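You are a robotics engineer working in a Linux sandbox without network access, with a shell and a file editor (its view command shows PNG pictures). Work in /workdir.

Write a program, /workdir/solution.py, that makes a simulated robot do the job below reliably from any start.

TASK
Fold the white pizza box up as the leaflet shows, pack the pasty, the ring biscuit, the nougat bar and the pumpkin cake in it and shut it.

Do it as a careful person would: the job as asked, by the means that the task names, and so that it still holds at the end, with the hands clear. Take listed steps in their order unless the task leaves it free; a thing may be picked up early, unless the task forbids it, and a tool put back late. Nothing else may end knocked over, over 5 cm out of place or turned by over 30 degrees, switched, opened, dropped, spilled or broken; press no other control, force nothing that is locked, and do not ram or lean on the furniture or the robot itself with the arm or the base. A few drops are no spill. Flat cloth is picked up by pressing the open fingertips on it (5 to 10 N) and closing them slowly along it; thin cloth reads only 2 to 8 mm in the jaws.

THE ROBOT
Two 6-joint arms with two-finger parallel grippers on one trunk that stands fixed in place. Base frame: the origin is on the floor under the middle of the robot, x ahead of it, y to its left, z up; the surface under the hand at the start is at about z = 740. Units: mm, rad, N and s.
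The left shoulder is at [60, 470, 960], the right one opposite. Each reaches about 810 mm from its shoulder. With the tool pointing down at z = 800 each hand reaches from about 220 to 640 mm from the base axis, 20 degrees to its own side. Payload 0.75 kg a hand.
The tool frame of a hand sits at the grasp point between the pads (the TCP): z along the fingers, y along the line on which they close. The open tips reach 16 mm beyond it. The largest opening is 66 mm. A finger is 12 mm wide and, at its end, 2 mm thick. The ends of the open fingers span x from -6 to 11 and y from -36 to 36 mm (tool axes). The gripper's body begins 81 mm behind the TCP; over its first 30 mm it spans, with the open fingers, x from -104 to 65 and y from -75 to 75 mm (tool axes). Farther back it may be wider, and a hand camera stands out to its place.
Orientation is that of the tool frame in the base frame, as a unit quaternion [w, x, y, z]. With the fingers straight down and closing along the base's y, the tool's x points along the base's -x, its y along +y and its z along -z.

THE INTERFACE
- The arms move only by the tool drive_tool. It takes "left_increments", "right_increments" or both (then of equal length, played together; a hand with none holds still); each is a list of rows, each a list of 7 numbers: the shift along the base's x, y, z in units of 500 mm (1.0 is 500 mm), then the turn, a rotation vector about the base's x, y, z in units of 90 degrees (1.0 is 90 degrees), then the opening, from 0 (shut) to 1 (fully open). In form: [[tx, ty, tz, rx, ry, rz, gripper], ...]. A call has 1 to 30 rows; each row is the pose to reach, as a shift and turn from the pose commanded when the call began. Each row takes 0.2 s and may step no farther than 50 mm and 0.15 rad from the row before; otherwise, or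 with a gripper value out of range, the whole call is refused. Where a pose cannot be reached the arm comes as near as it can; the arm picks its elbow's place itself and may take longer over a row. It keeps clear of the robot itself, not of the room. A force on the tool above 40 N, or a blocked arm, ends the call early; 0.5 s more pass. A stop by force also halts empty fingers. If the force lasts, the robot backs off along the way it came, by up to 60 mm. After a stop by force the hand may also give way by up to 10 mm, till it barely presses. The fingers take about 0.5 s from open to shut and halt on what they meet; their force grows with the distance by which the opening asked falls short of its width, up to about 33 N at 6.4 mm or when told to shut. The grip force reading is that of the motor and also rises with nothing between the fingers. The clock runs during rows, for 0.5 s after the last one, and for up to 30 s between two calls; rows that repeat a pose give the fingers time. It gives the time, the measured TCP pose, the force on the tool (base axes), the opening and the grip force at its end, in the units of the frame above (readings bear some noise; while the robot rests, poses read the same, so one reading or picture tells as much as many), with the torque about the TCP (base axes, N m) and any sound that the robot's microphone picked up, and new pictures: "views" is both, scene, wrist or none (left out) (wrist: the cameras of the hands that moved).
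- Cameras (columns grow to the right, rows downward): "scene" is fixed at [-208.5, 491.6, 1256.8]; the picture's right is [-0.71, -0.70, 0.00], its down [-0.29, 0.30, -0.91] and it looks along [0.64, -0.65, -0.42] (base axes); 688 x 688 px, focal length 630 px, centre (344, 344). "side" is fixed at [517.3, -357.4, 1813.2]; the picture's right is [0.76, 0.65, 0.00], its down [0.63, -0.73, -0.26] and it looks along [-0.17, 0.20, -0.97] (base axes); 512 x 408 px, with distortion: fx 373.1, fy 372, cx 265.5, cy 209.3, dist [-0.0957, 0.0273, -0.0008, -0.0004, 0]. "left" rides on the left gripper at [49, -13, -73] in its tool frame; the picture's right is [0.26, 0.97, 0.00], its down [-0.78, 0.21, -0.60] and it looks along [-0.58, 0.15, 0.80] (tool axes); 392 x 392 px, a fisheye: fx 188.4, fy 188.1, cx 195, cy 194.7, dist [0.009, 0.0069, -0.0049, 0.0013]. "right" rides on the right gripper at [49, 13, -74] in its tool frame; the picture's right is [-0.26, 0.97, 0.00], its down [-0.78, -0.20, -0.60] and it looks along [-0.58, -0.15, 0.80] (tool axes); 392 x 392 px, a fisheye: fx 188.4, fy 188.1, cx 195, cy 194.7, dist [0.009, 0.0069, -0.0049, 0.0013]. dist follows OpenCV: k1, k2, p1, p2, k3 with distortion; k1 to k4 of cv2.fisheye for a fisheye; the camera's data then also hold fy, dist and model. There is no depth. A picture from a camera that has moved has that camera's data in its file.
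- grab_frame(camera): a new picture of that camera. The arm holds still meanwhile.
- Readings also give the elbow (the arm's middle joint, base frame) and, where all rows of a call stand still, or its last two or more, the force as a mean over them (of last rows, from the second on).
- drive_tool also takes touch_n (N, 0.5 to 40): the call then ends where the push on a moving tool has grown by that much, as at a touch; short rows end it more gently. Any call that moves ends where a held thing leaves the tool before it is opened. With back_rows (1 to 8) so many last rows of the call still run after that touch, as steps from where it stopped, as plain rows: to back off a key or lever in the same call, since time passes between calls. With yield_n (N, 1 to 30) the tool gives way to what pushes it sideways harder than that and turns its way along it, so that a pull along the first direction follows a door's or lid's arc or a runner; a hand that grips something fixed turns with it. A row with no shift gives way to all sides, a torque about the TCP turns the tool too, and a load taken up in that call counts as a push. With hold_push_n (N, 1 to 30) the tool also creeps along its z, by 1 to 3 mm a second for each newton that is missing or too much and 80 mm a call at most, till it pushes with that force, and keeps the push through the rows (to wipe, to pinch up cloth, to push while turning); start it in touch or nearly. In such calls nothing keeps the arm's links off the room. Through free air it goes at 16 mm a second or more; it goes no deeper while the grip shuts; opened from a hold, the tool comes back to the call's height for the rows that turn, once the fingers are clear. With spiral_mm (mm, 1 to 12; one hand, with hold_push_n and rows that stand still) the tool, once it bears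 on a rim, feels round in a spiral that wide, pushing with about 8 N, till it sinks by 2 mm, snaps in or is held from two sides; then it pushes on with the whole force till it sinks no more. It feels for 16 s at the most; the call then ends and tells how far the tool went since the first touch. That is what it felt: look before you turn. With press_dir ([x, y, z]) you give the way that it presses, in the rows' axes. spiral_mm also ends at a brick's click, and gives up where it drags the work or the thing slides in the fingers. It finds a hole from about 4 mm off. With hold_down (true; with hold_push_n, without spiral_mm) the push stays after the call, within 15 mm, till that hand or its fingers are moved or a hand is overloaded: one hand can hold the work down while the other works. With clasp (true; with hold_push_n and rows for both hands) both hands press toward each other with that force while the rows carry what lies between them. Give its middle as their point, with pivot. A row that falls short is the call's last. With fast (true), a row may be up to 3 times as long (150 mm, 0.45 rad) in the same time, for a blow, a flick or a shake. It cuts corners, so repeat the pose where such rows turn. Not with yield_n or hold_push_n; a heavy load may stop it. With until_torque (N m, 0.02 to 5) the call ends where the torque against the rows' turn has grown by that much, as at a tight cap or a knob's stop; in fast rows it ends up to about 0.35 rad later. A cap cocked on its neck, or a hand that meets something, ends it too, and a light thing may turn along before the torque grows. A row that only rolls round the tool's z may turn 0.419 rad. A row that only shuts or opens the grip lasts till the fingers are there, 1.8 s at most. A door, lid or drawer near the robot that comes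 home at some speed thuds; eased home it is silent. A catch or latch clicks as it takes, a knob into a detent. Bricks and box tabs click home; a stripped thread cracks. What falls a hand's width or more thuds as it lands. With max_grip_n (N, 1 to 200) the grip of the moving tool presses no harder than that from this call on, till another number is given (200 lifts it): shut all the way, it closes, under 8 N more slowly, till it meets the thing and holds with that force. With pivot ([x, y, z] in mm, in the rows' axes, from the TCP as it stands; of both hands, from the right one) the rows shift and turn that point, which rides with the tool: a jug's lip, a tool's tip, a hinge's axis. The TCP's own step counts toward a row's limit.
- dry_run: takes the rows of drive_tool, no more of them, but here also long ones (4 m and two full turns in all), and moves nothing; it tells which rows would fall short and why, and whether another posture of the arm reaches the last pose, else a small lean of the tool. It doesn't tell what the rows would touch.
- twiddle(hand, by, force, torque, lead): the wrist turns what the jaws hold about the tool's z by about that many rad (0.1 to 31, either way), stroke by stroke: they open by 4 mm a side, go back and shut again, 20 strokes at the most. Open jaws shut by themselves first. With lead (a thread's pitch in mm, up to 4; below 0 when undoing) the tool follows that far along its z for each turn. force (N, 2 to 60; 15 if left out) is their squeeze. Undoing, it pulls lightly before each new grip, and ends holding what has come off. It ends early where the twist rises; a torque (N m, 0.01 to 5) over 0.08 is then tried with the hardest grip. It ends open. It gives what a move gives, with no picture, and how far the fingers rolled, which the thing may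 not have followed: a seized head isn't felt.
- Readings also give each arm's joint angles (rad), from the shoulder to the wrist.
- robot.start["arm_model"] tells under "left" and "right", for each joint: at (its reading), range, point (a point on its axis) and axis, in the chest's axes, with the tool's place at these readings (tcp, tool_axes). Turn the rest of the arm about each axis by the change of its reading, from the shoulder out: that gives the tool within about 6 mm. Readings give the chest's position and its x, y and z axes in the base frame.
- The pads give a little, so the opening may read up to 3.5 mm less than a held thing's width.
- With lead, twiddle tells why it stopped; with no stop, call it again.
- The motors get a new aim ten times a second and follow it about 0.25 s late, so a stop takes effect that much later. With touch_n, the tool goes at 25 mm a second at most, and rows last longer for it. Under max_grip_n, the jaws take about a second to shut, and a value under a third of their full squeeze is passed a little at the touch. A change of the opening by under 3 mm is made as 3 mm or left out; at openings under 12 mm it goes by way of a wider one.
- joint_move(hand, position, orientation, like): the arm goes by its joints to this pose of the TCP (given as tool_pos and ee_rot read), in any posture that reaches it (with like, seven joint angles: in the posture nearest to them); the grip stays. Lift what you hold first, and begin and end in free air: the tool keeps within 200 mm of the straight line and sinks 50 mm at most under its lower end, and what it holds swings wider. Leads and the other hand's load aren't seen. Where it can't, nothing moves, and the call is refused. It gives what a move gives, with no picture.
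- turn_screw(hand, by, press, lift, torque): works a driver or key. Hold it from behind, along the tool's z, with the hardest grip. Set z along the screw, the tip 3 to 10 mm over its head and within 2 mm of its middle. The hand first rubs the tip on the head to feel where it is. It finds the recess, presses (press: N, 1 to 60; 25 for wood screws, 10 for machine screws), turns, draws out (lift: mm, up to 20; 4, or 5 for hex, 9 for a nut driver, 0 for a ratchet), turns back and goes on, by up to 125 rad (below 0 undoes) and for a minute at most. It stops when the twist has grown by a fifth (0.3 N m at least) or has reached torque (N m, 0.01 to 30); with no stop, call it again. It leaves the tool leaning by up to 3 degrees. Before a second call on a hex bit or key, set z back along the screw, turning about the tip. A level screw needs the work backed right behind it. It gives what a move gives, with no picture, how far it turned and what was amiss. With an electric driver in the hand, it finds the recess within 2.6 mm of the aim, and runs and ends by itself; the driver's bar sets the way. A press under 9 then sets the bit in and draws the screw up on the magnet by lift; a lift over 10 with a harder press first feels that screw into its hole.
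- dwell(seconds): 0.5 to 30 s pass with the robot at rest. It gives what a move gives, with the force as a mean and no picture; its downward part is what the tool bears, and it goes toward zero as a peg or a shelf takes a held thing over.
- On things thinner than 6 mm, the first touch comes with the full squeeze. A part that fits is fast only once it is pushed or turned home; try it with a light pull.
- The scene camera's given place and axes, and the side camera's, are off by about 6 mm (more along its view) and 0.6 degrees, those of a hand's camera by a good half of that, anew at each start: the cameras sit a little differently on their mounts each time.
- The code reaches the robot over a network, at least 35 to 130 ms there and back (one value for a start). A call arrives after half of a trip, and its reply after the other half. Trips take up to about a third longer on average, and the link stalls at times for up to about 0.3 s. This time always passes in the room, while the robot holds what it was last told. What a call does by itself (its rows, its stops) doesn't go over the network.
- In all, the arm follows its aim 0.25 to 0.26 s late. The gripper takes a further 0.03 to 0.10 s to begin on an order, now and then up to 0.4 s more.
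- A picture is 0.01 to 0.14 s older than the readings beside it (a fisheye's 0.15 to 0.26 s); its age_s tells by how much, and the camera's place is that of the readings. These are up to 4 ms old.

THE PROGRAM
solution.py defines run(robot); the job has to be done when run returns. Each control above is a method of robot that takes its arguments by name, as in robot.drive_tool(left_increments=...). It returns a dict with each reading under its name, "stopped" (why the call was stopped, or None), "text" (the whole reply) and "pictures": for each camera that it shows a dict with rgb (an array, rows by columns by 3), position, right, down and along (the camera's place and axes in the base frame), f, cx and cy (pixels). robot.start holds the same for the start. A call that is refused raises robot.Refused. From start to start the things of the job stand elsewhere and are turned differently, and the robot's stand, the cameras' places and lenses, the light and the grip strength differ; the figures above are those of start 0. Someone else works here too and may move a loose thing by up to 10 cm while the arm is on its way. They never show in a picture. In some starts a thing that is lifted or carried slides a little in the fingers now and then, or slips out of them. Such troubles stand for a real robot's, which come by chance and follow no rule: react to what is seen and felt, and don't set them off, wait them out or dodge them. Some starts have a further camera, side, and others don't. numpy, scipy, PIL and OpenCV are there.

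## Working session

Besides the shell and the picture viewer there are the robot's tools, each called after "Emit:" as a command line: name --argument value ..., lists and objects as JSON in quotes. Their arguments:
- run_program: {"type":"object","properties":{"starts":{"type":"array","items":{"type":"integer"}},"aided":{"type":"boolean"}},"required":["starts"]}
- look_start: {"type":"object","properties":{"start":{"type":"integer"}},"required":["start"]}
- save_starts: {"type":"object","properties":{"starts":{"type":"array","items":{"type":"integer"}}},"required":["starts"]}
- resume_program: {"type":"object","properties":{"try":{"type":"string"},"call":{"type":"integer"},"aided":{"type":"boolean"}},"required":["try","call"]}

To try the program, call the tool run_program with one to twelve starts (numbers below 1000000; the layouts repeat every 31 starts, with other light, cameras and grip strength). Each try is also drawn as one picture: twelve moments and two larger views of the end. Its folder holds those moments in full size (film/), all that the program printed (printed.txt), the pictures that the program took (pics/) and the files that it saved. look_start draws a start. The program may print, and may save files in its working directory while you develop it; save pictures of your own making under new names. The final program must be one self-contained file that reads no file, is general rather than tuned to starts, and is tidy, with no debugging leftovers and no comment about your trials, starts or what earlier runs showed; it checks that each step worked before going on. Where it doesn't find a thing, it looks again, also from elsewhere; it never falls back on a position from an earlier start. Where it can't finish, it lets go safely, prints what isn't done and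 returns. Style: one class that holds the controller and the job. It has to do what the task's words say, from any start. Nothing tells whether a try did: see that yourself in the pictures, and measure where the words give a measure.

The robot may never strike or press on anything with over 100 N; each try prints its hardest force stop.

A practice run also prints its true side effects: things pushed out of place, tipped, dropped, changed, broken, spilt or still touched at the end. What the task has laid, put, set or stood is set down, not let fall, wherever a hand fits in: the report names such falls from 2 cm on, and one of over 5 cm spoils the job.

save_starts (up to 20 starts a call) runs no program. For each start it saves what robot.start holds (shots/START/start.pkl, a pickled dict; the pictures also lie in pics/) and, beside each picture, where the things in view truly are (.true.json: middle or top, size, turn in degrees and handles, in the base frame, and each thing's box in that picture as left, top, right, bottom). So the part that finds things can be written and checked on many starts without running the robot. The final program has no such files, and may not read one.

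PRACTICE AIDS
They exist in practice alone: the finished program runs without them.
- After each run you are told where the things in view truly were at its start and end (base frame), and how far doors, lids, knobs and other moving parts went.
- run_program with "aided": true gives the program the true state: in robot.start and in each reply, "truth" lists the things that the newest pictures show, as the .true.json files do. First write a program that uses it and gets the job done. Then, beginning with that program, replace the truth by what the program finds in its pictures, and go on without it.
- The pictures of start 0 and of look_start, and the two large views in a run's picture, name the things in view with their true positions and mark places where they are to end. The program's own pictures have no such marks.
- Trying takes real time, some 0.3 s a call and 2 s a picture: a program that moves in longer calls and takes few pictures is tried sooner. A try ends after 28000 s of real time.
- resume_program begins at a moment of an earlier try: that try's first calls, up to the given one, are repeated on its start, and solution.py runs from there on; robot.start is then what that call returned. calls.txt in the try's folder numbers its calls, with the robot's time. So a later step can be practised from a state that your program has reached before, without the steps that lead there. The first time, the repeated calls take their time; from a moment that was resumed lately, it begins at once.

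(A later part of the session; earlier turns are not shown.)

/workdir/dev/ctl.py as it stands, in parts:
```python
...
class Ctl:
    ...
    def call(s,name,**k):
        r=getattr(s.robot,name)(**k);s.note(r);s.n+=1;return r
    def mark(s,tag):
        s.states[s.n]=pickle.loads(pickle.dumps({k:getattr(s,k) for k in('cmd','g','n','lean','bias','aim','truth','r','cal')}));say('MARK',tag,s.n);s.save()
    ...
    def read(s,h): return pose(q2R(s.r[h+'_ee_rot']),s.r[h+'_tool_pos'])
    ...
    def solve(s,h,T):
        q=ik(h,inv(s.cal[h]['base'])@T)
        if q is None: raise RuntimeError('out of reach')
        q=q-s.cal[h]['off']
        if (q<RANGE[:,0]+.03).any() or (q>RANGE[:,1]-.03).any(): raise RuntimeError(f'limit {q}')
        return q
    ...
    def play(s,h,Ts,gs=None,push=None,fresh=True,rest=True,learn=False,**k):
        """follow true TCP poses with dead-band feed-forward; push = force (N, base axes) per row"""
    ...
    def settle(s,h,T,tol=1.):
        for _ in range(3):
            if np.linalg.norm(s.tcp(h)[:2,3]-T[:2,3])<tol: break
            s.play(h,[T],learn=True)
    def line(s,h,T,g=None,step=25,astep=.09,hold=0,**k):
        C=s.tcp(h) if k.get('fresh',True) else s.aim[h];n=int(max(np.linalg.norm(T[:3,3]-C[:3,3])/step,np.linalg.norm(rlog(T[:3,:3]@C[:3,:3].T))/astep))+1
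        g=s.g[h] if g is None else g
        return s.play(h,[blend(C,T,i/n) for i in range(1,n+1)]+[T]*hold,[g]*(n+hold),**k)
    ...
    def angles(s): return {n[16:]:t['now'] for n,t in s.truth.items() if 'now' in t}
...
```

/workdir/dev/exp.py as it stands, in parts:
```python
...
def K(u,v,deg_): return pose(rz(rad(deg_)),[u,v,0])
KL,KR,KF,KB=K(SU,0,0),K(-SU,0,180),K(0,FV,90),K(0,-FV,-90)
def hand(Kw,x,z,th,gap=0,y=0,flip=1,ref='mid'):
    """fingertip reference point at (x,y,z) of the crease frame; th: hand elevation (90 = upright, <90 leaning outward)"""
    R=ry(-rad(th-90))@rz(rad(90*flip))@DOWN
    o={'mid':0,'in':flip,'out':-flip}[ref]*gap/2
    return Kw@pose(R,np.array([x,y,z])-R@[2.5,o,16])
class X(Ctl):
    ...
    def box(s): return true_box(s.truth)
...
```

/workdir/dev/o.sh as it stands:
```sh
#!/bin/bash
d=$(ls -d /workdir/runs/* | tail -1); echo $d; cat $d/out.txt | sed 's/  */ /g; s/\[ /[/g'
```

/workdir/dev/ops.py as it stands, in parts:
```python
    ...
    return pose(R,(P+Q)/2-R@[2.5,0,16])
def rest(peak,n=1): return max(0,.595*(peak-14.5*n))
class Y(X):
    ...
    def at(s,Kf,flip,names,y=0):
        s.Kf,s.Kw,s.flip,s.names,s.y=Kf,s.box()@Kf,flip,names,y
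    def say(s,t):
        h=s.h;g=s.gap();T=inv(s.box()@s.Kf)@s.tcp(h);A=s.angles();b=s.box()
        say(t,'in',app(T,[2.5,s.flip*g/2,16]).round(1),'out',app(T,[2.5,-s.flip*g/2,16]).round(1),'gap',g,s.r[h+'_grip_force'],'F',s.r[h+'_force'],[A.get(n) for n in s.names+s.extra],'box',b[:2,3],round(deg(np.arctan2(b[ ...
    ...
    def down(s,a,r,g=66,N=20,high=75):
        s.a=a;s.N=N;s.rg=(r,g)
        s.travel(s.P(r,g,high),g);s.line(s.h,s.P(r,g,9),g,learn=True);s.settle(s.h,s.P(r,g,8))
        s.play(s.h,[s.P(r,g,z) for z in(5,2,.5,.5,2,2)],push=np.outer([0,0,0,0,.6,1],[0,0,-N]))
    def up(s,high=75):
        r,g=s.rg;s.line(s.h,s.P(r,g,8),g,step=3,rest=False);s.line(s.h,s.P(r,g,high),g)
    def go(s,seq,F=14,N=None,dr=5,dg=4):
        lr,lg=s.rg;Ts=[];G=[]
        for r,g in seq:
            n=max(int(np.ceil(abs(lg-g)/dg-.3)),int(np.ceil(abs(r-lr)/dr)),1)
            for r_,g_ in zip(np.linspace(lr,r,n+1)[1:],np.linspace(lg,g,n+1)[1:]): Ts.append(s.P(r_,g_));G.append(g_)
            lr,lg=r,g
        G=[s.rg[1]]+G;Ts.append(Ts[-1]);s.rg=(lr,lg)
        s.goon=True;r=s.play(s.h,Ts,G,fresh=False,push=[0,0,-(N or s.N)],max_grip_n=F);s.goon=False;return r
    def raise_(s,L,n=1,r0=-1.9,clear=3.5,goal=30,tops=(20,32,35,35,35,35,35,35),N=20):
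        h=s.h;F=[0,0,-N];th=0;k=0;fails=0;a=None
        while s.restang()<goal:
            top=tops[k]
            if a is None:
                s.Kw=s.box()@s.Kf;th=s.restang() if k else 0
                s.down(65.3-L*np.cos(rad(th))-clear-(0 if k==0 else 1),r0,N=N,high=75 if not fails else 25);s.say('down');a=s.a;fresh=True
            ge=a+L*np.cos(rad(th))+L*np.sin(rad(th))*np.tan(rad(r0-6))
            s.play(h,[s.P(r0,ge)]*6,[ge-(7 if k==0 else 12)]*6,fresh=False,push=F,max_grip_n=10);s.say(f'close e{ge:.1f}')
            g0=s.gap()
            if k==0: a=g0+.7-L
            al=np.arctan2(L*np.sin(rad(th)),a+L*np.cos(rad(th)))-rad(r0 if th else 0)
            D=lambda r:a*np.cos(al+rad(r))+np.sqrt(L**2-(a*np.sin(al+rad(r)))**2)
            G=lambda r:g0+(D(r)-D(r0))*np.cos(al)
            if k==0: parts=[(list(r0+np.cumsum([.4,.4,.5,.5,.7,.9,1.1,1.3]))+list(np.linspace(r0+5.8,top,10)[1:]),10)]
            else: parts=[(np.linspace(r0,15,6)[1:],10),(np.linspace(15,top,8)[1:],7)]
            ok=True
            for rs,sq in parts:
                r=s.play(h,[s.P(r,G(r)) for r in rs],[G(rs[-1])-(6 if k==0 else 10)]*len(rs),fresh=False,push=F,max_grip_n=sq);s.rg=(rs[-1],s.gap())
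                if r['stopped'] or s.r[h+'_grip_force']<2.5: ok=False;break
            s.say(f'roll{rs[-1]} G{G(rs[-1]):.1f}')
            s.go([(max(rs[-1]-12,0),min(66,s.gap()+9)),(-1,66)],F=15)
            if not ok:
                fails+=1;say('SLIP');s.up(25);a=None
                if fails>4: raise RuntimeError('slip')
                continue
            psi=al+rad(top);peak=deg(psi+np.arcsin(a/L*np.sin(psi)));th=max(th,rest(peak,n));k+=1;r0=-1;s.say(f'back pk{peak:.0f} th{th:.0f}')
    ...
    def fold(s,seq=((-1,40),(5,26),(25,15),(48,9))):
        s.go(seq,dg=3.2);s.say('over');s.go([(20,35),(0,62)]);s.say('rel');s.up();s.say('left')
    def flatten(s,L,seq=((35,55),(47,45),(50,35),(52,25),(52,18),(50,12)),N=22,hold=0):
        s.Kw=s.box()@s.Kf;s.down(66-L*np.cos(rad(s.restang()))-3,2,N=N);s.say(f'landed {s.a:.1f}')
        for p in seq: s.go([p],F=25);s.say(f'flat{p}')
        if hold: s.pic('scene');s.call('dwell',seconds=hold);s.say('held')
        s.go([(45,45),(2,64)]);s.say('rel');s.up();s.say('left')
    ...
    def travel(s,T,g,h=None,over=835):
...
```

```bash
cd /workdir; dev/o.sh | cut -c1-200
```

```text
/workdir/runs/027_start1
ear down in [-36.3 132.3 2.7] out [-101.9 137.6 6.5] gap 65.9 0.1 F [6.8, 8.2, 10.4] [-0.9, 81.4] box [403. -222.] -3.7
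ear(-20, 48) in [-36.1 132.8 2.4] out [-80.8 148.9 5.3] gap 47.7 0.0 F [-3.9, -3.6, 19.4] [14.6, 84.4] box [402. -223.] -3.5
ear(-12, 24) in [-36.9 132.8 2.4] out [-60.3 138. 3.9] gap 24.0 0.0 F [-3.9, -0.7, 17.8] [42.8, 90.8] box [402. -223.] -3.5
ear(30, 14) in [-36.5 131.5 2.3] out [-48. 125.2 3.2] gap 13.1 0.1 F [-2.8, -0.6, 19.7] [75.3, 91.8] box [401. -223.] -3.5
ear(70, 22) in [-36. 130.6 2.4] out [-43.2 111.5 3.9] gap 20.5 0.0 F [1.6, 3.9, 14.5] [93.4, 90.9] box [401. -223.] -3.5
ear(74, 45) in [-36.6 129.7 2.6] out [-49.3 87.2 5.6] gap 44.5 0.0 F [1.4, 2.5, 14.2] [132.3, 85.5] box [402. -221.] -3.7
ear(72, 64) in [-36.3 130.6 2.5] out [-56. 69.5 6.3] gap 64.3 0.1 F [2.3, 3.9, 12.2] [150.0, 75.3] box [402. -221.] -3.7
hold in [-36.3 130.5 2.5] out [-56.3 69.5 6.3] gap 64.3 0.3 F [2.5, 3.8, 10.6] [150.0, 75.0] box [402. -221.] -3.7
hold in [-36.4 130.6 2.6] out [-56.4 69.3 6.4] gap 64.6 0.4 F [3.0, 4.0, 9.9] [150.0, 74.9] box [402. -221.] -3.7
hold in [-36.3 130.6 2.6] out [-56.4 69.3 6.4] gap 64.6 0.7 F [2.6, 3.5, 9.6] [150.1, 74.8] box [402. -221.] -3.7
back in [-35.9 129.6 2.4] out [-54.4 79.6 6.1] gap 53.4 0.1 F [-5.2, -8.3, 19.4] [135.1, 71.5] box [401. -223.] -3.5
back in [-36.5 130.3 2.7] out [-53.1 90.2 5.8] gap 43.5 0.1 F [-6.1, -7.7, 20.5] [117.8, 71.4] box [401. -224.] -3.5
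back in [-36.9 130.9 2.5] out [-50.9 100.1 4.9] gap 33.9 0.0 F [-6.7, -9.5, 21.8] [106.5, 71.4] box [401. -225.] -3.5
back in [-36.8 130.5 2.5] out [-47.8 108.6 4.3] gap 24.6 0.1 F [-7.0, -9.0, 21.5] [97.5, 71.4] box [401. -225.] -3.5
back in [-35.4 130.2 2.4] out [-42.9 116.8 3.5] gap 15.4 0.0 F [-6.2, -8.8, 20.6] [87.0, 71.4] box [400. -225.] -3.2
back in [-35.7 130.3 2.4] out [-41. 121.2 3.2] gap 10.6 0.1 F [-7.3, -9.7, 22.5] [87.0, 71.4] box [400. -225.] -3.2
ear rel in [-36.2 130.5 2.1] out [-41.4 121.8 2.9] gap 10.2 0.0 F [-3.8, -3.6, 22.4] [87.0, 71.4] box [401. -224.] -3.5
ear left in [-33.4 134.6 80.1] out [-39.3 124.7 80.8] gap 11.5 0.1 F [-0.1, 0.1, -1.1] [87.0, 71.4] box [401. -224.] -3.5
MARK ear2 104
ear down in [43.2 -132.1 2.4] out [107.9 -136.8 6.4] gap 65.0 0.0 F [8.0, 0.6, 10.5] [-1.1, 73.7] box [397. -224.] -4.6
ear rel in [43.8 -131.5 2.3] out [49.4 -121.1 3. ] gap 11.8 0.2 F [3.7, 1.6, 13.1] [80.0, 69.0] box [396. -224.] -4.9
ear left in [48.5 -132.3 77. ] out [54.4 -121.7 77.8] gap 12.2 0.1 F [2.5, -0.5, -0.7] [80.0, 69.0] box [396. -224.] -4.9
ear down in [-38.9 -133.6 2.7] out [-104.5 -138.9 6.6] gap 65.9 0.1 F [4.1, -0.4, 9.4] [1.4, 72.4] box [397. -224.] -4.6
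ear rel in [-35. -134.4 2.5] out [-40.8 -124.9 3.2] gap 11.2 0.1 F [-4.5, 2.9, 17.0] [75.1, 71.8] box [393. -221.] -5.9
ear left in [-31.3 -134.8 79.6] out [-37.5 -124.3 80.3] gap 12.2 0.0 F [0.5, 0.1, -1.0] [75.1, 71.8] box [393. -222.] -5.6
MARK ears 134
```

```bash
cd /workdir
python3 - <<'E'
s=open('/workdir/dev/ops.py').read()
s=s.replace("""        s.Kf,s.Kw,s.flip,s.names,s.y=Kf,s.box()@Kf,flip,names,y
""","""        s.Kf,s.Kw,s.names,s.y=Kf,s.box()@Kf,names,y
        def cost(f):
            try: q=np.array([s.solve(s.h,hand(s.Kw,-20,2,90+r,40,y,f,'in')) for r in(-2,25,52)]);return np.abs(q[:,5]).max()+9*(np.ptp(q[:,5])>3)
            except RuntimeError: return 99
        s.flip=flip or min((1,-1),key=cost)
""")
s=s.replace("def rest(peak","KA=K(0,149,90)\ndef rest(peak")
s=s.replace("parts=[(list(r0+np.cumsum([.4,.4,.5,.5,.7,.9,1.1,1.3]))+list(np.linspace(r0+5.8,top,10)[1:]),10)]","parts=[(list(r0+np.cumsum([.4,.4,.5,.5,.7,.9,1.1,1.3]))+list(np.linspace(r0+5.8,20,10)[1:]),10)]+([(np.linspace(20,top,8)[1:],7)] if top>20 else [])")
open('/workdir/dev/ops.py','w').write(s)
E
cat > solution.py <<'E'
import sys; sys.path.insert(0,'/workdir/dev')
from ops import *
@main
def run(robot):
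    c=Y(robot,CAL1,('027_start1',134))
    c.extra=['front wall','left front ear','left side'];c.at(KA,0,['wall top','inner wall']);c.raise_(52.8,n=2,tops=(35,38,38,38,38,38,38),goal=28);c.mark('F1 raised');c.fold();c.mark('F1 folded')
    c.flatten(52.8,hold=8);c.mark('F1 flat');c.pic('scene')
E
```

```text
(no output)
```

Emit:
resume_program --try "027_start1" --call 134 --aided true

```text
start 1: the program ran to its end; ended at 381 s after 44 calls; force stops 0; side effects: none; picture: runs/028_start1/film.png
truly, at the start (base frame, mm): white pizza box middle [369.0, -197.0, 741.0], turned 172.0 degrees; pasty middle [497.0, 80.0, 754.0], turned -160.0 degrees; white pizza box inside top [369.0, -199.0, 742.0], turned 172.0 degrees; ring biscuit middle [487.0, 157.0, 753.0], turned -164.0 degrees; nougat bar middle [452.0, 218.0, 753.0], turned -167.0 degrees; pumpkin cake middle [446.0, 276.0, 754.0], turned -162.0 degrees; white pizza box front wall middle [385.0, -77.0, 741.0], turned to -0.0 degrees (shut 90.0, open 0.0); white pizza box wall top middle [389.0, -49.0, 741.0], turned to -0.0 degrees (shut 90.0, open 0.0); white pizza box right front ear middle [270.0, -61.0, 741.0], turned to -0.0 degrees (shut 90.0, open 0.0); white pizza box inner wall middle [393.0, -22.0, 741.0], turned to 0.0 degrees (shut 90.0, open 0.0); baking sheet middle [470.0, 175.0, 744.0], turned -164.0 degrees; white pizza box right side middle [253.0, -181.0, 741.0], turned to 0.0 degrees (shut 90.0, open 0.0); white pizza box left front ear middle [501.0, -92.0, 741.0], turned to -0.0 degrees (shut 90.0, open 0.0); white pizza box left side middle [484.0, -213.0, 741.0], turned to 0.0 degrees (shut 90.0, open 0.0); white pizza box back wall middle [352.0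, -317.0, 741.0], turned to -0.0 degrees (shut 90.0, open 0.0); white pizza box right back ear middle [237.0, -301.0, 741.0], turned to 0.0 degrees (shut 90.0, open 0.0)
truly, at the end (base frame, mm): white pizza box middle [388.0, -227.0, 741.0], turned 177.0 degrees; pasty middle [497.0, 80.0, 754.0], turned -160.0 degrees; white pizza box inside top [388.0, -228.0, 743.0], turned 177.0 degrees; ring biscuit middle [487.0, 157.0, 753.0], turned -164.0 degrees; nougat bar middle [452.0, 218.0, 753.0], turned -167.0 degrees; pumpkin cake middle [446.0, 276.0, 754.0], turned -162.0 degrees; white pizza box inner wall middle [397.0, -79.0, 766.0], turned to 92.5 degrees (shut 90.0, open 0.0); white pizza box wall top middle [397.0, -78.0, 742.0], turned to 6.1 degrees (shut 90.0, open 0.0); white pizza box front wall middle [396.0, -106.0, 741.0], turned to 0.0 degrees (shut 90.0, open 0.0); white pizza box left front ear middle [467.0, -137.0, 775.0], turned to 86.7 degrees (shut 90.0, open 0.0); white pizza box right front ear middle [323.0, -128.0, 774.0], turned to 86.7 degrees (shut 90.0, open 0.0); white pizza box left side middle [489.0, -233.0, 765.0], turned to 69.0 degrees (shut 90.0, open 0.0); white pizza box right side middle [289.0, -221.0, 765.0], turned to 71.8 degrees (shut 90.0, open 0.0); white pizza box left back ear middle [457.0, -329.0, 774.0], turned to 79.7 degrees (shut 90.0, open 0.0); white pizza box right back ear middle [309.0, -322.0, 774.0], turned to 74.9 degrees (shut 90.0, open 0.0); white pizza box back wall middle [381.0, -348.0, 741.0], turned to -0.1 degrees (shut 90.0, open 0.0)
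truly, parts that move: white pizza box front wall turns from 90 (shut) to 0 (open) degrees: -0 at the start, -0.1 to -0 on the way, 0 at the end; white pizza box wall top turns from 90 (shut) to 0 (open) degrees: -0 at the start, -0 to 15.8 on the way, 6.1 at the end; white pizza box right front ear turns from 90 (shut) to 0 (open) degrees: -0 at the start, -0.9 to 150.1 on the way, 86.7 at the end; white pizza box inner wall turns from 90 (shut) to 0 (open) degrees: 0 at the start, 0 to 155 on the way, 92.5 at the end; white pizza box right side turns from 90 (shut) to 0 (open) degrees: 0 at the start, 0 to 91.8 on the way, 71.8 at the end; white pizza box left front ear turns from 90 (shut) to 0 (open) degrees: -0 at the start, -0 to 87.1 on the way, 86.7 at the end; white pizza box left side turns from 90 (shut) to 0 (open) degrees: 0 at the start, 0 to 91.7 on the way, 69 at the end; white pizza box back wall turns from 90 (shut) to 0 (open) degrees: -0 at the start, -0.2 to -0 on the way, -0.1 at the end
```

```bash
cd /workdir; dev/o.sh | cut -c1-200
```

```text
/workdir/runs/028_start1
down in [-10. -1.9 2.3] out [55.8 -3.4 0. ] gap 65.9 0.0 F [5.1, 5.0, 10.2] [0.3, -0.0, -0.0, 86.8, 69.0] box [393. -222.] -4.2
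close e61.8 in [-9.5 -1.2 2.1] out [52.6 -2.7 0. ] gap 62.1 8.6 F [7.6, 9.5, 13.8] [0.4, -0.0, -0.0, 86.8, 69.0] box [393. -222.] -4.2
roll35.0 G60.0 in [-8.8 -2.4 3.4] out [37.7 -3.9 35.6] gap 56.6 4.2 F [1.9, 5.6, 11.4] [15.3, 30.3, -0.0, 86.8, 69.0] box [392. -223.] -4.0
back pk41 th7 in [-6.6 -2.5 2.1] out [58.6 -4.5 0.8] gap 65.3 0.1 F [-1.5, 0.9, 19.6] [1.1, 9.7, -0.0, 86.8, 69.0] box [391. -225.] -4.0
close e61.6 in [-6.1 -2.6 2.1] out [52.5 -4.3 0.9] gap 58.6 8.0 F [3.7, 6.0, 16.4] [1.3, 9.9, -0.0, 86.8, 69.0] box [391. -225.] -4.0
roll38.0 G55.3 in [-7.7 -3.2 3.3] out [34.7 -4.7 35.7] gap 53.4 5.6 F [5.7, 7.1, 12.5] [14.7, 43.3, -0.0, 86.8, 69.0] box [391. -225.] -4.0
back pk53 th14 in [-5.4 -2.7 2.1] out [59.8 -4.6 0.6] gap 65.3 0.0 F [-2.0, -1.9, 21.2] [2.0, 17.3, -0.1, 86.8, 69.0] box [391. -226.] -4.0
close e59.6 in [-5.2 -2.7 2.2] out [49.1 -4.2 0.6] gap 54.4 8.5 F [4.0, 7.0, 16.7] [2.0, 17.3, -0.1, 86.8, 69.0] box [391. -226.] -4.0
roll38.0 G50.5 in [-7. -2.9 3.1] out [31. -4.3 32.4] gap 48.0 4.8 F [6.9, 6.6, 13.2] [12.4, 54.8, -0.0, 86.8, 69.0] box [391. -226.] -4.0
back pk59 th18 in [-4.8 -3.5 1.9] out [60.1 -5.6 0.8] gap 65.0 0.0 F [-3.1, -1.4, 21.2] [3.1, 24.5, -0.1, 86.8, 69.0] box [390. -227.] -4.0
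close e58.2 in [-3.8 -3.4 2. ] out [44.7 -4.7 0.5] gap 48.6 6.6 F [-3.4, -2.6, 14.5] [3.1, 25.1, -0.0, 86.8, 69.0] box [390. -227.] -4.0
roll38.0 G44.4 in [-5.7 -3.7 2.8] out [20.9 -4.4 22.8] gap 33.3 0.1 F [4.4, 1.9, 14.6] [15.3, 75.2, -0.0, 86.8, 69.0] box [390. -227.] -4.0
SLIP
MARK F1 raised 156
over in [-8.2 -0.1 2. ] out [-3. -0.2 7.7] gap 7.7 0.1 F [-1.2, -1.4, 22.7] [8.9, 127.0, -0.1, 86.8, 69.0] box [391. -225.] -4.0
rel in [-5.6 -0.8 2.1] out [56.2 -2.7 1.6] gap 61.8 0.0 F [-3.3, -1.1, 20.5] [4.0, 66.7, -0.1, 86.8, 69.0] box [391. -226.] -4.0
left in [-5.2 -6.7 80.4] out [57.2 -8.7 80.7] gap 62.4 0.1 F [-3.0, -3.5, -1.4] [4.0, 66.7, -0.0, 86.8, 69.0] box [391. -226.] -4.0
MARK F1 folded 160
landed 45.5 in [-45.8 1.1 2.4] out [19.2 1.5 4.3] gap 65.0 0.1 F [8.2, 8.9, 15.6] [4.0, 66.7, 0.0, 86.8, 69.0] box [390. -228.] -4.0
flat(35, 55) in [-47.9 -0. 2.7] out [-2.8 0.2 33.7] gap 54.7 0.1 F [1.7, -0.9, 22.0] [7.8, 99.9, 0.0, 86.8, 69.0] box [389. -228.] -4.0
flat(47, 45) in [-47.5 0.9 2.2] out [-18.6 0.5 33. ] gap 42.2 0.1 F [2.0, -1.4, 28.0] [8.7, 118.6, 0.0, 86.7, 69.0] box [389. -227.] -4.0
flat(50, 35) in [-47.2 1.3 2.1] out [-26.3 0.9 26.7] gap 32.3 0.0 F [0.1, -0.4, 22.8] [10.9, 129.3, 0.0, 86.7, 69.0] box [389. -227.] -4.0
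flat(52, 25) in [-47.1 1.4 2.1] out [-33.4 1.2 19.4] gap 22.1 0.0 F [3.8, 1.2, 22.8] [10.9, 143.7, 0.0, 86.7, 69.0] box [389. -227.] -4.0
flat(52, 18) in [-47.9 1.5 2.2] out [-37.6 1.3 15.2] gap 16.6 0.0 F [2.1, 1.3, 23.0] [12.1, 149.9, 0.0, 86.7, 69.0] box [389. -226.] -4.0
flat(50, 12) in [-47.4 0.1 2.3] out [-41. -0.1 9.9] gap 9.9 0.1 F [-2.0, -3.1, 19.6] [15.8, 155.0, 0.0, 86.7, 69.0] box [389. -226.] -3.0
held in [-47.4 0. 2.3] out [-40.8 -0.1 10.1] gap 10.2 0.0 F [-1.5, -4.5, 18.7] [15.5, 155.0, 0.0, 86.7, 69.0] box [389. -226.] -3.0
rel in [-45.7 -1. 2.3] out [17.2 -2.2 4.3] gap 63.0 0.1 F [1.0, 2.5, 21.7] [6.1, 92.6, 0.0, 86.7, 69.0] box [389. -226.] -3.0
left in [-44.7 -3.3 78.3] out [19.5 -4.6 80.5] gap 64.3 0.1 F [3.0, 2.0, -0.7] [6.1, 92.5, 0.0, 86.7, 69.0] box [388. -227.] -3.0
MARK F1 flat 177
```

```bash
cd /workdir
cat > solution.py <<'E'
import sys; sys.path.insert(0,'/workdir/dev')
from ops import *
@main
def run(robot):
    c=Y(robot,CAL1,('028_start1',177))
    for Kf,n,hold in((KL,'left',0),(KR,'right',6)):
        c.extra=[n+' front ear',n+' back ear'];c.at(Kf,0,[n+' side']);c.down(40,2)
        for g in (42,36): 
            c.go([(10,g)]);c.say('push')
        if hold: c.call('dwell',seconds=hold)
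        c.go([(2,64)]);c.say('rel');c.up()
    c.mark('resided')
    c.extra=['wall top','inner wall','left front ear','right front ear','left side','right side'];c.at(KF,0,['front wall']);c.raise_(57.4,clear=3,goal=28);c.mark('F2 raised')
    for p in[(-1,45),(12,39),(25,38),(42,37),(50,33)]: c.go([p]);c.say(f'{p}')
    c.pic('scene');c.call('dwell',seconds=6);c.go([(25,45),(0,64)]);c.say('rel');c.up(90);c.say('up');c.mark('F2');c.pic('scene');c.pic('side')
E
```

```text
(no output)
```

Emit:
resume_program --try "028_start1" --call 177 --aided true

```text
start 1: the program ran to its end; ended at 491 s after 52 calls; force stops 0; side effects: none; picture: runs/029_start1/film.png
truly, at the start (base frame, mm): white pizza box middle [369.0, -197.0, 741.0], turned 172.0 degrees; pasty middle [497.0, 80.0, 754.0], turned -160.0 degrees; white pizza box inside top [369.0, -199.0, 742.0], turned 172.0 degrees; ring biscuit middle [487.0, 157.0, 753.0], turned -164.0 degrees; nougat bar middle [452.0, 218.0, 753.0], turned -167.0 degrees; pumpkin cake middle [446.0, 276.0, 754.0], turned -162.0 degrees; white pizza box front wall middle [385.0, -77.0, 741.0], turned to -0.0 degrees (shut 90.0, open 0.0); white pizza box wall top middle [389.0, -49.0, 741.0], turned to -0.0 degrees (shut 90.0, open 0.0); white pizza box right front ear middle [270.0, -61.0, 741.0], turned to -0.0 degrees (shut 90.0, open 0.0); white pizza box inner wall middle [393.0, -22.0, 741.0], turned to 0.0 degrees (shut 90.0, open 0.0); baking sheet middle [470.0, 175.0, 744.0], turned -164.0 degrees; white pizza box right side middle [253.0, -181.0, 741.0], turned to 0.0 degrees (shut 90.0, open 0.0); white pizza box left front ear middle [501.0, -92.0, 741.0], turned to -0.0 degrees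 (shut 90.0, open 0.0); white pizza box left side middle [484.0, -213.0, 741.0], turned to 0.0 degrees (shut 90.0, open 0.0); white pizza box back wall middle [352.0, -317.0, 741.0], turned to -0.0 degrees (shut 90.0, open 0.0); white pizza box right back ear middle [237.0, -301.0, 741.0], turned to 0.0 degrees (shut 90.0, open 0.0)
truly, at the end (base frame, mm): white pizza box middle [377.0, -233.0, 741.0], turned 178.0 degrees; pasty middle [497.0, 80.0, 754.0], turned -160.0 degrees; white pizza box inside top [377.0, -234.0, 743.0], turned 178.0 degrees; ring biscuit middle [487.0, 157.0, 753.0], turned -164.0 degrees; nougat bar middle [452.0, 218.0, 753.0], turned -167.0 degrees; pumpkin cake middle [446.0, 276.0, 754.0], turned -162.0 degrees; white pizza box inner wall middle [382.0, -118.0, 804.0], turned to 75.2 degrees (shut 90.0, open 0.0); white pizza box wall top middle [382.0, -103.0, 783.0], turned to 4.0 degrees (shut 90.0, open 0.0); white pizza box front wall middle [381.0, -121.0, 761.0], turned to 50.9 degrees (shut 90.0, open 0.0); white pizza box left front ear middle [449.0, -141.0, 772.0], turned to 87.0 degrees (shut 90.0, open 0.0); white pizza box right front ear middle [312.0, -136.0, 772.0], turned to 86.8 degrees (shut 90.0, open 0.0); white pizza box left side middle [474.0, -236.0, 766.0], turned to 77.1 degrees (shut 90.0, open 0.0); white pizza box right side middle [280.0, -229.0, 766.0], turned to 77.1 degrees (shut 90.0, open 0.0); white pizza box left back ear middle [444.0, -333.0, 772.0], turned to 79.6 degrees (shut 90.0, open 0.0); white pizza box right back ear middle [302.0, -330.0, 772.0], turned to 74.6 degrees (shut 90.0, open 0.0); white pizza box back wall middle [372.0, -353.0, 741.0], turned to -0.0 degrees (shut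 90.0, open 0.0)
truly, parts that move: white pizza box front wall turns from 90 (shut) to 0 (open) degrees: -0 at the start, -0.1 to 100.9 on the way, 50.9 at the end; white pizza box wall top turns from 90 (shut) to 0 (open) degrees: -0 at the start, -0 to 15.8 on the way, 4 at the end; white pizza box right front ear turns from 90 (shut) to 0 (open) degrees: -0 at the start, -0 to 138.1 on the way, 86.8 at the end; white pizza box inner wall turns from 90 (shut) to 0 (open) degrees: 0 at the start, 0 to 155 on the way, 75.2 at the end; white pizza box right side turns from 90 (shut) to 0 (open) degrees: 0 at the start, 0 to 91.7 on the way, 77.1 at the end; white pizza box left front ear turns from 90 (shut) to 0 (open) degrees: -0 at the start, -0 to 136.9 on the way, 87 at the end; white pizza box left side turns from 90 (shut) to 0 (open) degrees: 0 at the start, 0 to 91.7 on the way, 77.1 at the end; white pizza box back wall turns from 90 (shut) to 0 (open) degrees: -0 at the start, -0.2 to 0.1 on the way, -0 at the end
```

```bash
cd /workdir; dev/o.sh | cut -c1-200 | sed 's/ F \[[^]]*\]//'
```

```text
/workdir/runs/029_start1
push in [-40.7 -0.9 2.6] out [2.8 -1. 10.2] gap 44.2 5.5 [91.7, 86.7, 79.7] box [386. -228.] -3.0
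push in [-34.9 -2.2 2.4] out [2.4 -2.1 9.1] gap 37.8 4.9 [91.7, 86.7, 79.7] box [381. -228.] -3.0
rel in [-33.9 -1.2 2.2] out [29.5 -1. 4.2] gap 63.4 0.0 [83.1, 86.7, 79.7] box [379. -229.] -3.0
push in [-40.3 -0.8 2.6] out [1.9 -0.4 9.9] gap 42.9 1.8 [91.7, 86.6, 74.8] box [377. -229.] -3.0
push in [-39.8 -0.8 2.5] out [2.5 -0.2 10. ] gap 42.9 13.3 [91.7, 86.6, 74.8] box [378. -229.] -3.0
rel in [-39.9 -0.6 2.7] out [24.1 0.3 4.6] gap 64.0 1.0 [81.9, 86.6, 74.8] box [379. -229.] -3.0
MARK resided 197
down in [-5. 1.7 2.2] out [59.9 1.8 0. ] gap 65.0 0.0 [0.0, 6.0, 92.5, 86.7, 86.6, 83.0, 81.9] box [379. -231.] -3.0
close e62.3 in [-4.5 1.7 2.4] out [58.2 1.9 0.2] gap 62.7 8.4 [0.0, 6.0, 93.1, 86.7, 86.6, 83.0, 81.9] box [379. -231.] -3.0
roll20.0 G62.3 in [-5.7 1.8 2.9] out [52.1 2. 23.7] gap 61.4 8.2 [24.3, 7.7, 96.4, 86.7, 86.6, 83.0, 81.8] box [379. -231.] -3.0
back pk22 th4 in [-4.9 2. 2.3] out [60.4 2.1 0.9] gap 65.3 0.1 [6.3, 5.7, 92.7, 86.7, 86.6, 83.0, 81.8] box [379. -231.] -3.0
close e62.7 in [-5.2 1.9 2.3] out [56.6 2.1 0.9] gap 61.8 8.8 [6.7, 5.7, 92.8, 86.7, 86.6, 83.0, 81.8] box [379. -231.] -3.0
roll32.0 G60.5 in [-4.2 0.6 3.4] out [44.9 -0.4 33.5] gap 57.6 4.3 [42.5, 7.3, 92.8, 86.7, 86.6, 83.0, 81.8] box [379. -232.] -2.0
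back pk41 th16 in [-1.9 -0.1 2.3] out [63.3 -1. 1.1] gap 65.3 0.1 [17.2, 5.9, 92.7, 86.7, 86.6, 83.0, 81.8] box [378. -233.] -2.0
close e59.4 in [-2. -0.2 2. ] out [53. -0.8 0.8] gap 55.0 8.4 [17.5, 5.9, 92.7, 86.7, 86.6, 82.9, 81.8] box [378. -233.] -2.0
roll35.0 G52.9 in [-2.3 -0.2 3.1] out [39.9 -0.9 32.6] gap 51.5 4.9 [56.4, 5.9, 92.7, 86.7, 86.6, 82.9, 81.8] box [378. -233.] -2.0
back pk55 th24 in [-0.3 0.3 2.2] out [63.9 -1. 0.9] gap 64.3 0.0 [25.3, 5.9, 92.7, 86.7, 86.6, 82.9, 81.8] box [378. -234.] -2.0
close e55.6 in [-0.1 0.2 2.1] out [49.7 -0.3 1. ] gap 49.9 8.4 [25.5, 5.7, 92.7, 86.7, 86.6, 82.9, 81.8] box [378. -234.] -2.0
roll35.0 G47.5 in [-0.8 0.3 3. ] out [36.8 -0.2 29.2] gap 45.8 5.9 [63.9, 5.7, 92.7, 86.7, 86.6, 82.9, 81.8] box [378. -234.] -2.0
back pk63 th29 in [1.6 0.5 2.1] out [66.2 -0.4 1.2] gap 64.6 0.0 [30.0, 5.7, 92.7, 86.7, 86.6, 82.9, 81.8] box [378. -235.] -2.0
MARK F2 raised 217
(-1, 45) in [1.1 0.3 2.2] out [46.9 -0. 1.3] gap 45.8 0.7 [30.2, 5.7, 92.7, 86.7, 86.6, 82.9, 81.8] box [378. -235.] -2.0
(12, 39) in [0.7 1. 2.7] out [38. 0.7 10.6] gap 38.1 0.0 [54.9, 5.4, 88.2, 86.7, 86.6, 82.9, 81.8] box [378. -236.] -2.0
(25, 38) in [-0.1 0.8 2.7] out [34.3 0.6 18.4] gap 37.8 0.1 [67.6, 5.4, 88.2, 86.7, 86.6, 82.9, 81.8] box [378. -236.] -2.0
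(42, 37) in [-1.3 1.2 2.5] out [24.8 0.5 25.8] gap 34.9 0.0 [88.8, 6.1, 84.5, 89.4, 89.4, 82.0, 81.5] box [378. -235.] -2.0
(50, 33) in [-2.4 0.7 2.2] out [18. 0.4 26.5] gap 31.7 0.1 [100.5, 7.2, 73.7, 136.9, 138.1, 78.2, 78.5] box [377. -234.] -2.0
rel in [-0.3 0.5 2.4] out [63.1 -0.3 2.1] gap 63.4 0.0 [57.6, 5.8, 75.6, 87.1, 87.0, 77.1, 77.1] box [377. -235.] -2.0
up in [-1.4 -4.3 91. ] out [62.5 -5.5 90.9] gap 64.0 0.0 [50.9, 4.0, 75.2, 87.0, 86.8, 77.1, 77.1] box [377. -233.] -2.0
MARK F2 227
```

```bash
cd /workdir
cat > solution.py <<'E'
import sys; sys.path.insert(0,'/workdir/dev')
from ops import *
@main
def run(robot):
    c=Y(robot,CAL1,('029_start1',227));h='right'
    c.extra=['wall top','inner wall','left front ear','right front ear','left side','right side'];c.at(KF,0,['front wall'])
    T=lambda x,z,o:hand(c.Kw,x,z,90,o-x,0,c.flip,'in')
    way=[(7,90,62),(4,72,60),(-4,62,54),(-14,56,46),(-24,49,38),(-31,41,25),(-31,33,12),(-24,24,4),(-14,17,2),(-7,14,1)]
    c.travel(T(*way[0]),55);c.settle(h,T(*way[0]));c.goon=True
    for a,b in zip(way,way[1:]):
        W=np.linspace(a,b,4);c.play(h,[T(*w) for w in W[1:]]+[T(*b)],[w[2]-w[0] for w in W],max_grip_n=30,push=[0,0,-2],fresh=False);c.say(f'{b}')
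    c.mark('pre');c.pic('right')
    c.play(h,[T(*b)]*5,[0]*5,max_grip_n=200,push=[0,0,-2],fresh=False);c.say('sq')
    for N in(10,20): c.play(h,[T(*b)]*4,[0]*4,push=[0,0,-N],fresh=False);c.say(f'N{N}')
    c.pic('scene');c.line(h,T(-7,14,1),30,hold=3);c.say('open');c.line(h,T(-7,90,1),50);c.say('up');c.pic('scene');c.mark('F3')
E
```

```text
(no output)
```

Emit:
resume_program --try "029_start1" --call 227 --aided true

```text
start 1: the program ran to its end; ended at 517 s after 19 calls; force stops 0; side effects: none; picture: runs/030_start1/film.png
truly, at the start (base frame, mm): white pizza box middle [369.0, -197.0, 741.0], turned 172.0 degrees; pasty middle [497.0, 80.0, 754.0], turned -160.0 degrees; white pizza box inside top [369.0, -199.0, 742.0], turned 172.0 degrees; ring biscuit middle [487.0, 157.0, 753.0], turned -164.0 degrees; nougat bar middle [452.0, 218.0, 753.0], turned -167.0 degrees; pumpkin cake middle [446.0, 276.0, 754.0], turned -162.0 degrees; white pizza box front wall middle [385.0, -77.0, 741.0], turned to -0.0 degrees (shut 90.0, open 0.0); white pizza box wall top middle [389.0, -49.0, 741.0], turned to -0.0 degrees (shut 90.0, open 0.0); white pizza box right front ear middle [270.0, -61.0, 741.0], turned to -0.0 degrees (shut 90.0, open 0.0); white pizza box inner wall middle [393.0, -22.0, 741.0], turned to 0.0 degrees (shut 90.0, open 0.0); baking sheet middle [470.0, 175.0, 744.0], turned -164.0 degrees; white pizza box right side middle [253.0, -181.0, 741.0], turned to 0.0 degrees (shut 90.0, open 0.0); white pizza box left front ear middle [501.0, -92.0, 741.0], turned to -0.0 degrees (shut 90.0, open 0.0); white pizza box left side middle [484.0, -213.0, 741.0], turned to 0.0 degrees (shut 90.0, open 0.0); white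 pizza box back wall middle [352.0, -317.0, 741.0], turned to -0.0 degrees (shut 90.0, open 0.0); white pizza box right back ear middle [237.0, -301.0, 741.0], turned to 0.0 degrees (shut 90.0, open 0.0)
truly, at the end (base frame, mm): white pizza box middle [378.0, -262.0, 741.0], turned 177.0 degrees; pasty middle [497.0, 80.0, 754.0], turned -160.0 degrees; white pizza box inside top [378.0, -263.0, 743.0], turned 177.0 degrees; ring biscuit middle [487.0, 157.0, 753.0], turned -164.0 degrees; nougat bar middle [452.0, 218.0, 753.0], turned -167.0 degrees; pumpkin cake middle [446.0, 276.0, 754.0], turned -162.0 degrees; white pizza box inner wall middle [384.0, -142.0, 802.0], turned to 75.2 degrees (shut 90.0, open 0.0); white pizza box wall top middle [385.0, -129.0, 779.0], turned to 4.9 degrees (shut 90.0, open 0.0); white pizza box front wall middle [384.0, -148.0, 759.0], turned to 45.3 degrees (shut 90.0, open 0.0); white pizza box left front ear middle [451.0, -171.0, 772.0], turned to 86.6 degrees (shut 90.0, open 0.0); white pizza box right front ear middle [315.0, -164.0, 772.0], turned to 86.4 degrees (shut 90.0, open 0.0); white pizza box left side middle [475.0, -267.0, 766.0], turned to 77.1 degrees (shut 90.0, open 0.0); white pizza box right side middle [282.0, -257.0, 766.0], turned to 77.1 degrees (shut 90.0, open 0.0); white pizza box left back ear middle [444.0, -363.0, 772.0], turned to 79.4 degrees (shut 90.0, open 0.0); white pizza box right back ear middle [303.0, -358.0, 772.0], turned to 74.5 degrees (shut 90.0, open 0.0); white pizza box back wall middle [372.0, -383.0, 741.0], turned to -0.1 degrees (shut 90.0, open 0.0)
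truly, parts that move: white pizza box front wall turns from 90 (shut) to 0 (open) degrees: -0 at the start, -0 to 100.9 on the way, 45.3 at the end; white pizza box wall top turns from 90 (shut) to 0 (open) degrees: -0 at the start, -0 to 15.8 on the way, 4.9 at the end; white pizza box right front ear turns from 90 (shut) to 0 (open) degrees: -0 at the start, -0 to 138.1 on the way, 86.4 at the end; white pizza box inner wall turns from 90 (shut) to 0 (open) degrees: 0 at the start, 0 to 96.4 on the way, 75.2 at the end; white pizza box right side turns from 90 (shut) to 0 (open) degrees: 0 at the start, 0 to 91.7 on the way, 77.1 at the end; white pizza box left front ear turns from 90 (shut) to 0 (open) degrees: -0 at the start, -0 to 136.9 on the way, 86.6 at the end; white pizza box left side turns from 90 (shut) to 0 (open) degrees: 0 at the start, 0 to 91.7 on the way, 77.1 at the end; white pizza box back wall turns from 90 (shut) to 0 (open) degrees: -0 at the start, -0.2 to 0.1 on the way, -0.1 at the end
```

```bash
cd /workdir; dev/o.sh | cut -c1-200 | sed 's/ F \[[^]]*\]//'
```

```text
/workdir/runs/030_start1
(4, 72, 60) in [2.2 -1. 73.6] out [57.2 -0.7 73.5] gap 55.0 0.0 [50.9, 4.0, 75.2, 87.0, 86.8, 77.1, 77.1] box [377. -233.] -2.0
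(-4, 62, 54) in [-5.8 -1.1 62.6] out [52.4 -1.1 62.6] gap 58.2 0.1 [50.9, 4.0, 75.2, 87.0, 86.8, 77.1, 77.1] box [377. -233.] -2.0
(-14, 56, 46) in [-13.7 0.2 54.2] out [44.5 0.4 53.8] gap 58.2 0.0 [50.9, 4.0, 75.2, 87.0, 86.8, 77.1, 77.1] box [377. -233.] -2.0
(-24, 49, 38) in [-24.6 1.7 46.5] out [36.8 1.9 46.1] gap 61.4 0.3 [50.9, 4.0, 75.6, 87.0, 86.8, 77.1, 77.1] box [377. -233.] -2.0
(-31, 41, 25) in [-13.4 1.7 39.8] out [42. 1.7 39.6] gap 55.4 0.1 [43.8, 4.0, 75.7, 86.9, 86.8, 77.1, 77.1] box [377. -251.] -2.0
(-31, 33, 12) in [-3.1 1.4 32.1] out [40.1 1.4 32.1] gap 43.2 0.0 [47.8, 4.0, 75.7, 86.8, 86.6, 77.1, 77.1] box [377. -262.] -2.0
(-24, 24, 4) in [7.6 2.3 22.6] out [35.8 2.4 22.5] gap 28.2 0.0 [49.7, 4.0, 75.8, 86.7, 86.6, 77.1, 77.1] box [376. -267.] -2.0
(-14, 17, 2) in [19.3 1.6 20.7] out [38.2 1.6 20.7] gap 18.9 18.0 [46.1, 9.4, 66.0, 86.6, 86.5, 77.1, 77.1] box [378. -268.] -2.0
(-7, 14, 1) in [19.4 1.9 22.6] out [36. 2.1 22.8] gap 16.6 23.5 [49.3, 11.4, 57.8, 86.6, 86.5, 77.1, 77.1] box [379. -264.] -3.0
MARK pre 238
sq in [18.7 1.6 22.6] out [35.3 1.9 22.8] gap 16.6 23.6 [49.3, 11.4, 57.7, 86.6, 86.5, 77.1, 77.1] box [379. -263.] -3.0
N10 in [18.8 1.5 22.6] out [35.4 1.8 22.7] gap 16.6 23.4 [49.1, 11.8, 57.5, 86.6, 86.5, 77.1, 77.1] box [379. -263.] -3.0
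N20 in [19.1 1.7 22.3] out [35.7 1.9 22.5] gap 16.6 23.5 [48.4, 15.8, 54.3, 86.6, 86.5, 77.1, 77.1] box [379. -263.] -3.0
open in [9.9 5.4 11. ] out [39.7 5.9 10.8] gap 29.8 0.1 [43.8, 4.9, 75.2, 86.6, 86.4, 77.1, 77.1] box [378. -262.] -3.0
up in [0.6 1.6 91. ] out [50.2 2.4 90.9] gap 49.6 0.1 [45.3, 4.9, 75.2, 86.6, 86.4, 77.1, 77.1] box [378. -262.] -3.0
MARK F3 246
```

```bash
cd /workdir; cat > solution.py <<'E'
import sys; sys.path.insert(0,'/workdir/dev')
from ops import *
@main
def run(robot):
    c=Y(robot,CAL1,('029_start1',227));h='right'
    c.extra=['wall top','inner wall','left front ear','right front ear','left side','right side'];c.at(KF,0,['front wall'])
    T=lambda x,z,o:hand(c.Kw,x,z,90,o-x,0,c.flip,'in')
    A=c.angles();f=A['front wall'];d=f+A['wall top']+A['inner wall']
    def pt(f,d,o,rho=37,dz=0):
        f,d=rad(f),rad(d);x=56.4*np.cos(f)+rho*np.cos(d)+1.5*np.sin(d);return (x,1+56.4*np.sin(f)+rho*np.sin(d)-1.5*np.cos(d)+dz,min(o,x+64))
    way=[pt(f,d,99,dz=20),pt(f,d,99),pt(f+3,165,99),pt(65,185,99),pt(78,205,25),pt(88,228,8),pt(90,250,3),pt(90,262,1)]
    c.travel(T(*way[0]),64);c.settle(h,T(*way[0]));c.goon=True
    for a,b in zip(way,way[1:]):
        W=np.linspace(a,b,5);c.play(h,[T(*w) for w in W[1:]]+[T(*b)],[w[2]-w[0] for w in W],max_grip_n=30,push=[0,0,-3],fresh=False);c.say(f'{np.round(b)}')
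    c.mark('pre');c.pic('right')
    c.play(h,[T(*b)]*5,[0]*5,max_grip_n=200,push=[0,0,-2],fresh=False);c.say('sq')
    for N in(10,20): c.play(h,[T(*b)]*4,[0]*4,push=[0,0,-N],fresh=False);c.say(f'N{N}')
    c.pic('scene');c.line(h,T(*b),30,hold=3);c.say('open');c.line(h,T(-7,90,1),50);c.say('up');c.pic('scene');c.mark('F3')
E
```

```text
(no output)
```

Emit:
resume_program --try "029_start1" --call 227 --aided true

```text
start 1: the program ran to its end; ended at 535 s after 16 calls; force stops 2, the hardest at 48 N; side effects: none; picture: runs/031_start1/film.png
truly, at the start (base frame, mm): white pizza box middle [369.0, -197.0, 741.0], turned 172.0 degrees; pasty middle [497.0, 80.0, 754.0], turned -160.0 degrees; white pizza box inside top [369.0, -199.0, 742.0], turned 172.0 degrees; ring biscuit middle [487.0, 157.0, 753.0], turned -164.0 degrees; nougat bar middle [452.0, 218.0, 753.0], turned -167.0 degrees; pumpkin cake middle [446.0, 276.0, 754.0], turned -162.0 degrees; white pizza box front wall middle [385.0, -77.0, 741.0], turned to -0.0 degrees (shut 90.0, open 0.0); white pizza box wall top middle [389.0, -49.0, 741.0], turned to -0.0 degrees (shut 90.0, open 0.0); white pizza box right front ear middle [270.0, -61.0, 741.0], turned to -0.0 degrees (shut 90.0, open 0.0); white pizza box inner wall middle [393.0, -22.0, 741.0], turned to 0.0 degrees (shut 90.0, open 0.0); baking sheet middle [470.0, 175.0, 744.0], turned -164.0 degrees; white pizza box right side middle [253.0, -181.0, 741.0], turned to 0.0 degrees (shut 90.0, open 0.0); white pizza box left front ear middle [501.0, -92.0, 741.0], turned to -0.0 degrees (shut 90.0, open 0.0); white pizza box left side middle [484.0, -213.0, 741.0], turned to 0.0 degrees (shut 90.0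, open 0.0); white pizza box back wall middle [352.0, -317.0, 741.0], turned to -0.0 degrees (shut 90.0, open 0.0); white pizza box right back ear middle [237.0, -301.0, 741.0], turned to 0.0 degrees (shut 90.0, open 0.0)
truly, at the end (base frame, mm): white pizza box middle [381.0, -263.0, 741.0], turned 178.0 degrees; pasty middle [497.0, 80.0, 754.0], turned -160.0 degrees; white pizza box inside top [381.0, -264.0, 742.0], turned 178.0 degrees; ring biscuit middle [487.0, 157.0, 753.0], turned -164.0 degrees; nougat bar middle [452.0, 218.0, 753.0], turned -167.0 degrees; pumpkin cake middle [446.0, 276.0, 754.0], turned -162.0 degrees; white pizza box inner wall middle [386.0, -158.0, 798.0], turned to 93.4 degrees (shut 90.0, open 0.0); white pizza box wall top middle [387.0, -136.0, 785.0], turned to 6.1 degrees (shut 90.0, open 0.0); white pizza box front wall middle [386.0, -152.0, 762.0], turned to 54.7 degrees (shut 90.0, open 0.0); white pizza box right front ear middle [320.0, -166.0, 770.0], turned to 87.0 degrees (shut 90.0, open 0.0); white pizza box left front ear middle [451.0, -171.0, 770.0], turned to 87.0 degrees (shut 90.0, open 0.0); white pizza box right side middle [287.0, -259.0, 766.0], turned to 81.9 degrees (shut 90.0, open 0.0); white pizza box left side middle [476.0, -267.0, 766.0], turned to 83.1 degrees (shut 90.0, open 0.0); white pizza box left back ear middle [444.0, -363.0, 769.0], turned to 79.4 degrees (shut 90.0, open 0.0); white pizza box right back ear middle [309.0, -360.0, 770.0], turned to 74.5 degrees (shut 90.0, open 0.0); box leaflet middle [626.0, -268.0, 873.0], turned -93.0 degrees
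truly, parts that move: white pizza box front wall turns from 90 (shut) to 0 (open) degrees: -0 at the start, -0 to 72.5 on the way, 54.7 at the end; white pizza box wall top turns from 90 (shut) to 0 (open) degrees: -0 at the start, -0 to 7.8 on the way, 6.1 at the end; white pizza box right front ear turns from 90 (shut) to 0 (open) degrees: -0 at the start, -0 to 112.5 on the way, 87 at the end; white pizza box inner wall turns from 90 (shut) to 0 (open) degrees: 0 at the start, 0 to 110.4 on the way, 93.4 at the end; white pizza box right side turns from 90 (shut) to 0 (open) degrees: 0 at the start, 0 to 91.9 on the way, 81.9 at the end; white pizza box left front ear turns from 90 (shut) to 0 (open) degrees: -0 at the start, -0 to 111.8 on the way, 87 at the end; white pizza box left side turns from 90 (shut) to 0 (open) degrees: 0 at the start, 0 to 91.9 on the way, 83.1 at the end; white pizza box back wall turns from 90 (shut) to 0 (open) degrees: -0 at the start, -3.5 to -0 on the way, -0 at the end
```

```bash
cd /workdir; dev/o.sh | cut -c1-200 | sed 's/ F \[[^]]*\]//'
```

```text
/workdir/runs/031_start1
[13. 74. 77.] in [11.9 1.3 73.6] out [75.8 1.6 73.1] gap 64.0 0.2 [50.9, 4.2, 80.6, 87.0, 86.8, 77.1, 77.1] box [377. -233.] -2.0
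[-2. 58. 62.] in [-1.2 0.8 60.7] out [62.8 1.3 60.9] gap 64.0 0.1 [55.4, 6.0, 100.3, 90.3, 90.3, 77.1, 77.1] box [377. -233.] -2.0
[-13. 50. 51.] in [-11.7 0.8 58.8] out [52.3 1.1 59.3] gap 64.0 0.3 [65.8, 6.0, 100.6, 105.9, 105.9, 79.4, 79.5] box [377. -233.] -2.0
[-22. 42. 25.] in [-18.2 0.8 50.8] out [28.8 0.9 51.2] gap 47.0 0.3 [72.3, 7.0, 108.8, 111.8, 112.5, 91.8, 91.9] box [377. -233.] -2.0
[-24. 31. 8.] in [-18.5 0.1 50.6] out [18.3 0.3 51.6] gap 36.8 13.3 [72.5, 7.0, 109.0, 111.4, 112.0, 91.9, 91.9] box [378. -231.] -2.0
STOP stopped in row 5 (right hand): the force on the tool passed its limit 
[-14. 23. 3.] in [-15.4 1.4 51.2] out [22. 1.6 52.4] gap 37.4 2.0 [68.5, 7.1, 110.4, 105.8, 106.2, 91.6, 91.6] box [380. -232.] -2.0
[-7. 21. 1.] in [10.3 2.1 52.7] out [17.9 2.3 53.2] gap 7.7 0.1 [66.9, 7.7, 110.2, 88.5, 94.3, 90.0, 90.6] box [383. -233.] -3.0
MARK pre 235
sq in [14.3 1.8 51.9] out [14.3 1.8 51.9] gap 0.0 21.0 [64.8, 7.7, 110.1, 88.3, 91.6, 89.9, 90.1] box [383. -233.] -3.0
N10 in [15. 1.7 51.4] out [15. 1.7 51.4] gap 0.0 20.6 [64.7, 7.7, 110.2, 88.3, 91.4, 90.0, 90.1] box [383. -232.] -3.0
N20 in [16.1 1.8 51.2] out [16.1 1.8 51.2] gap 0.0 20.6 [64.5, 7.8, 110.2, 88.3, 91.2, 90.0, 90.1] box [383. -233.] -3.0
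STOP stopped in row 2 (right hand): the force on the tool passed its limit 
open in [18.4 2.2 54. ] out [29.9 2.5 54.9] gap 11.5 0.0 [58.5, 6.0, 104.9, 87.7, 89.1, 87.4, 86.7] box [383. -239.] -3.0
up in [5.8 0.8 99.1] out [55.4 1.2 100. ] gap 49.6 0.1 [54.7, 6.1, 93.4, 87.0, 87.0, 83.1, 81.9] box [381. -263.] -2.0
MARK F3 243
```

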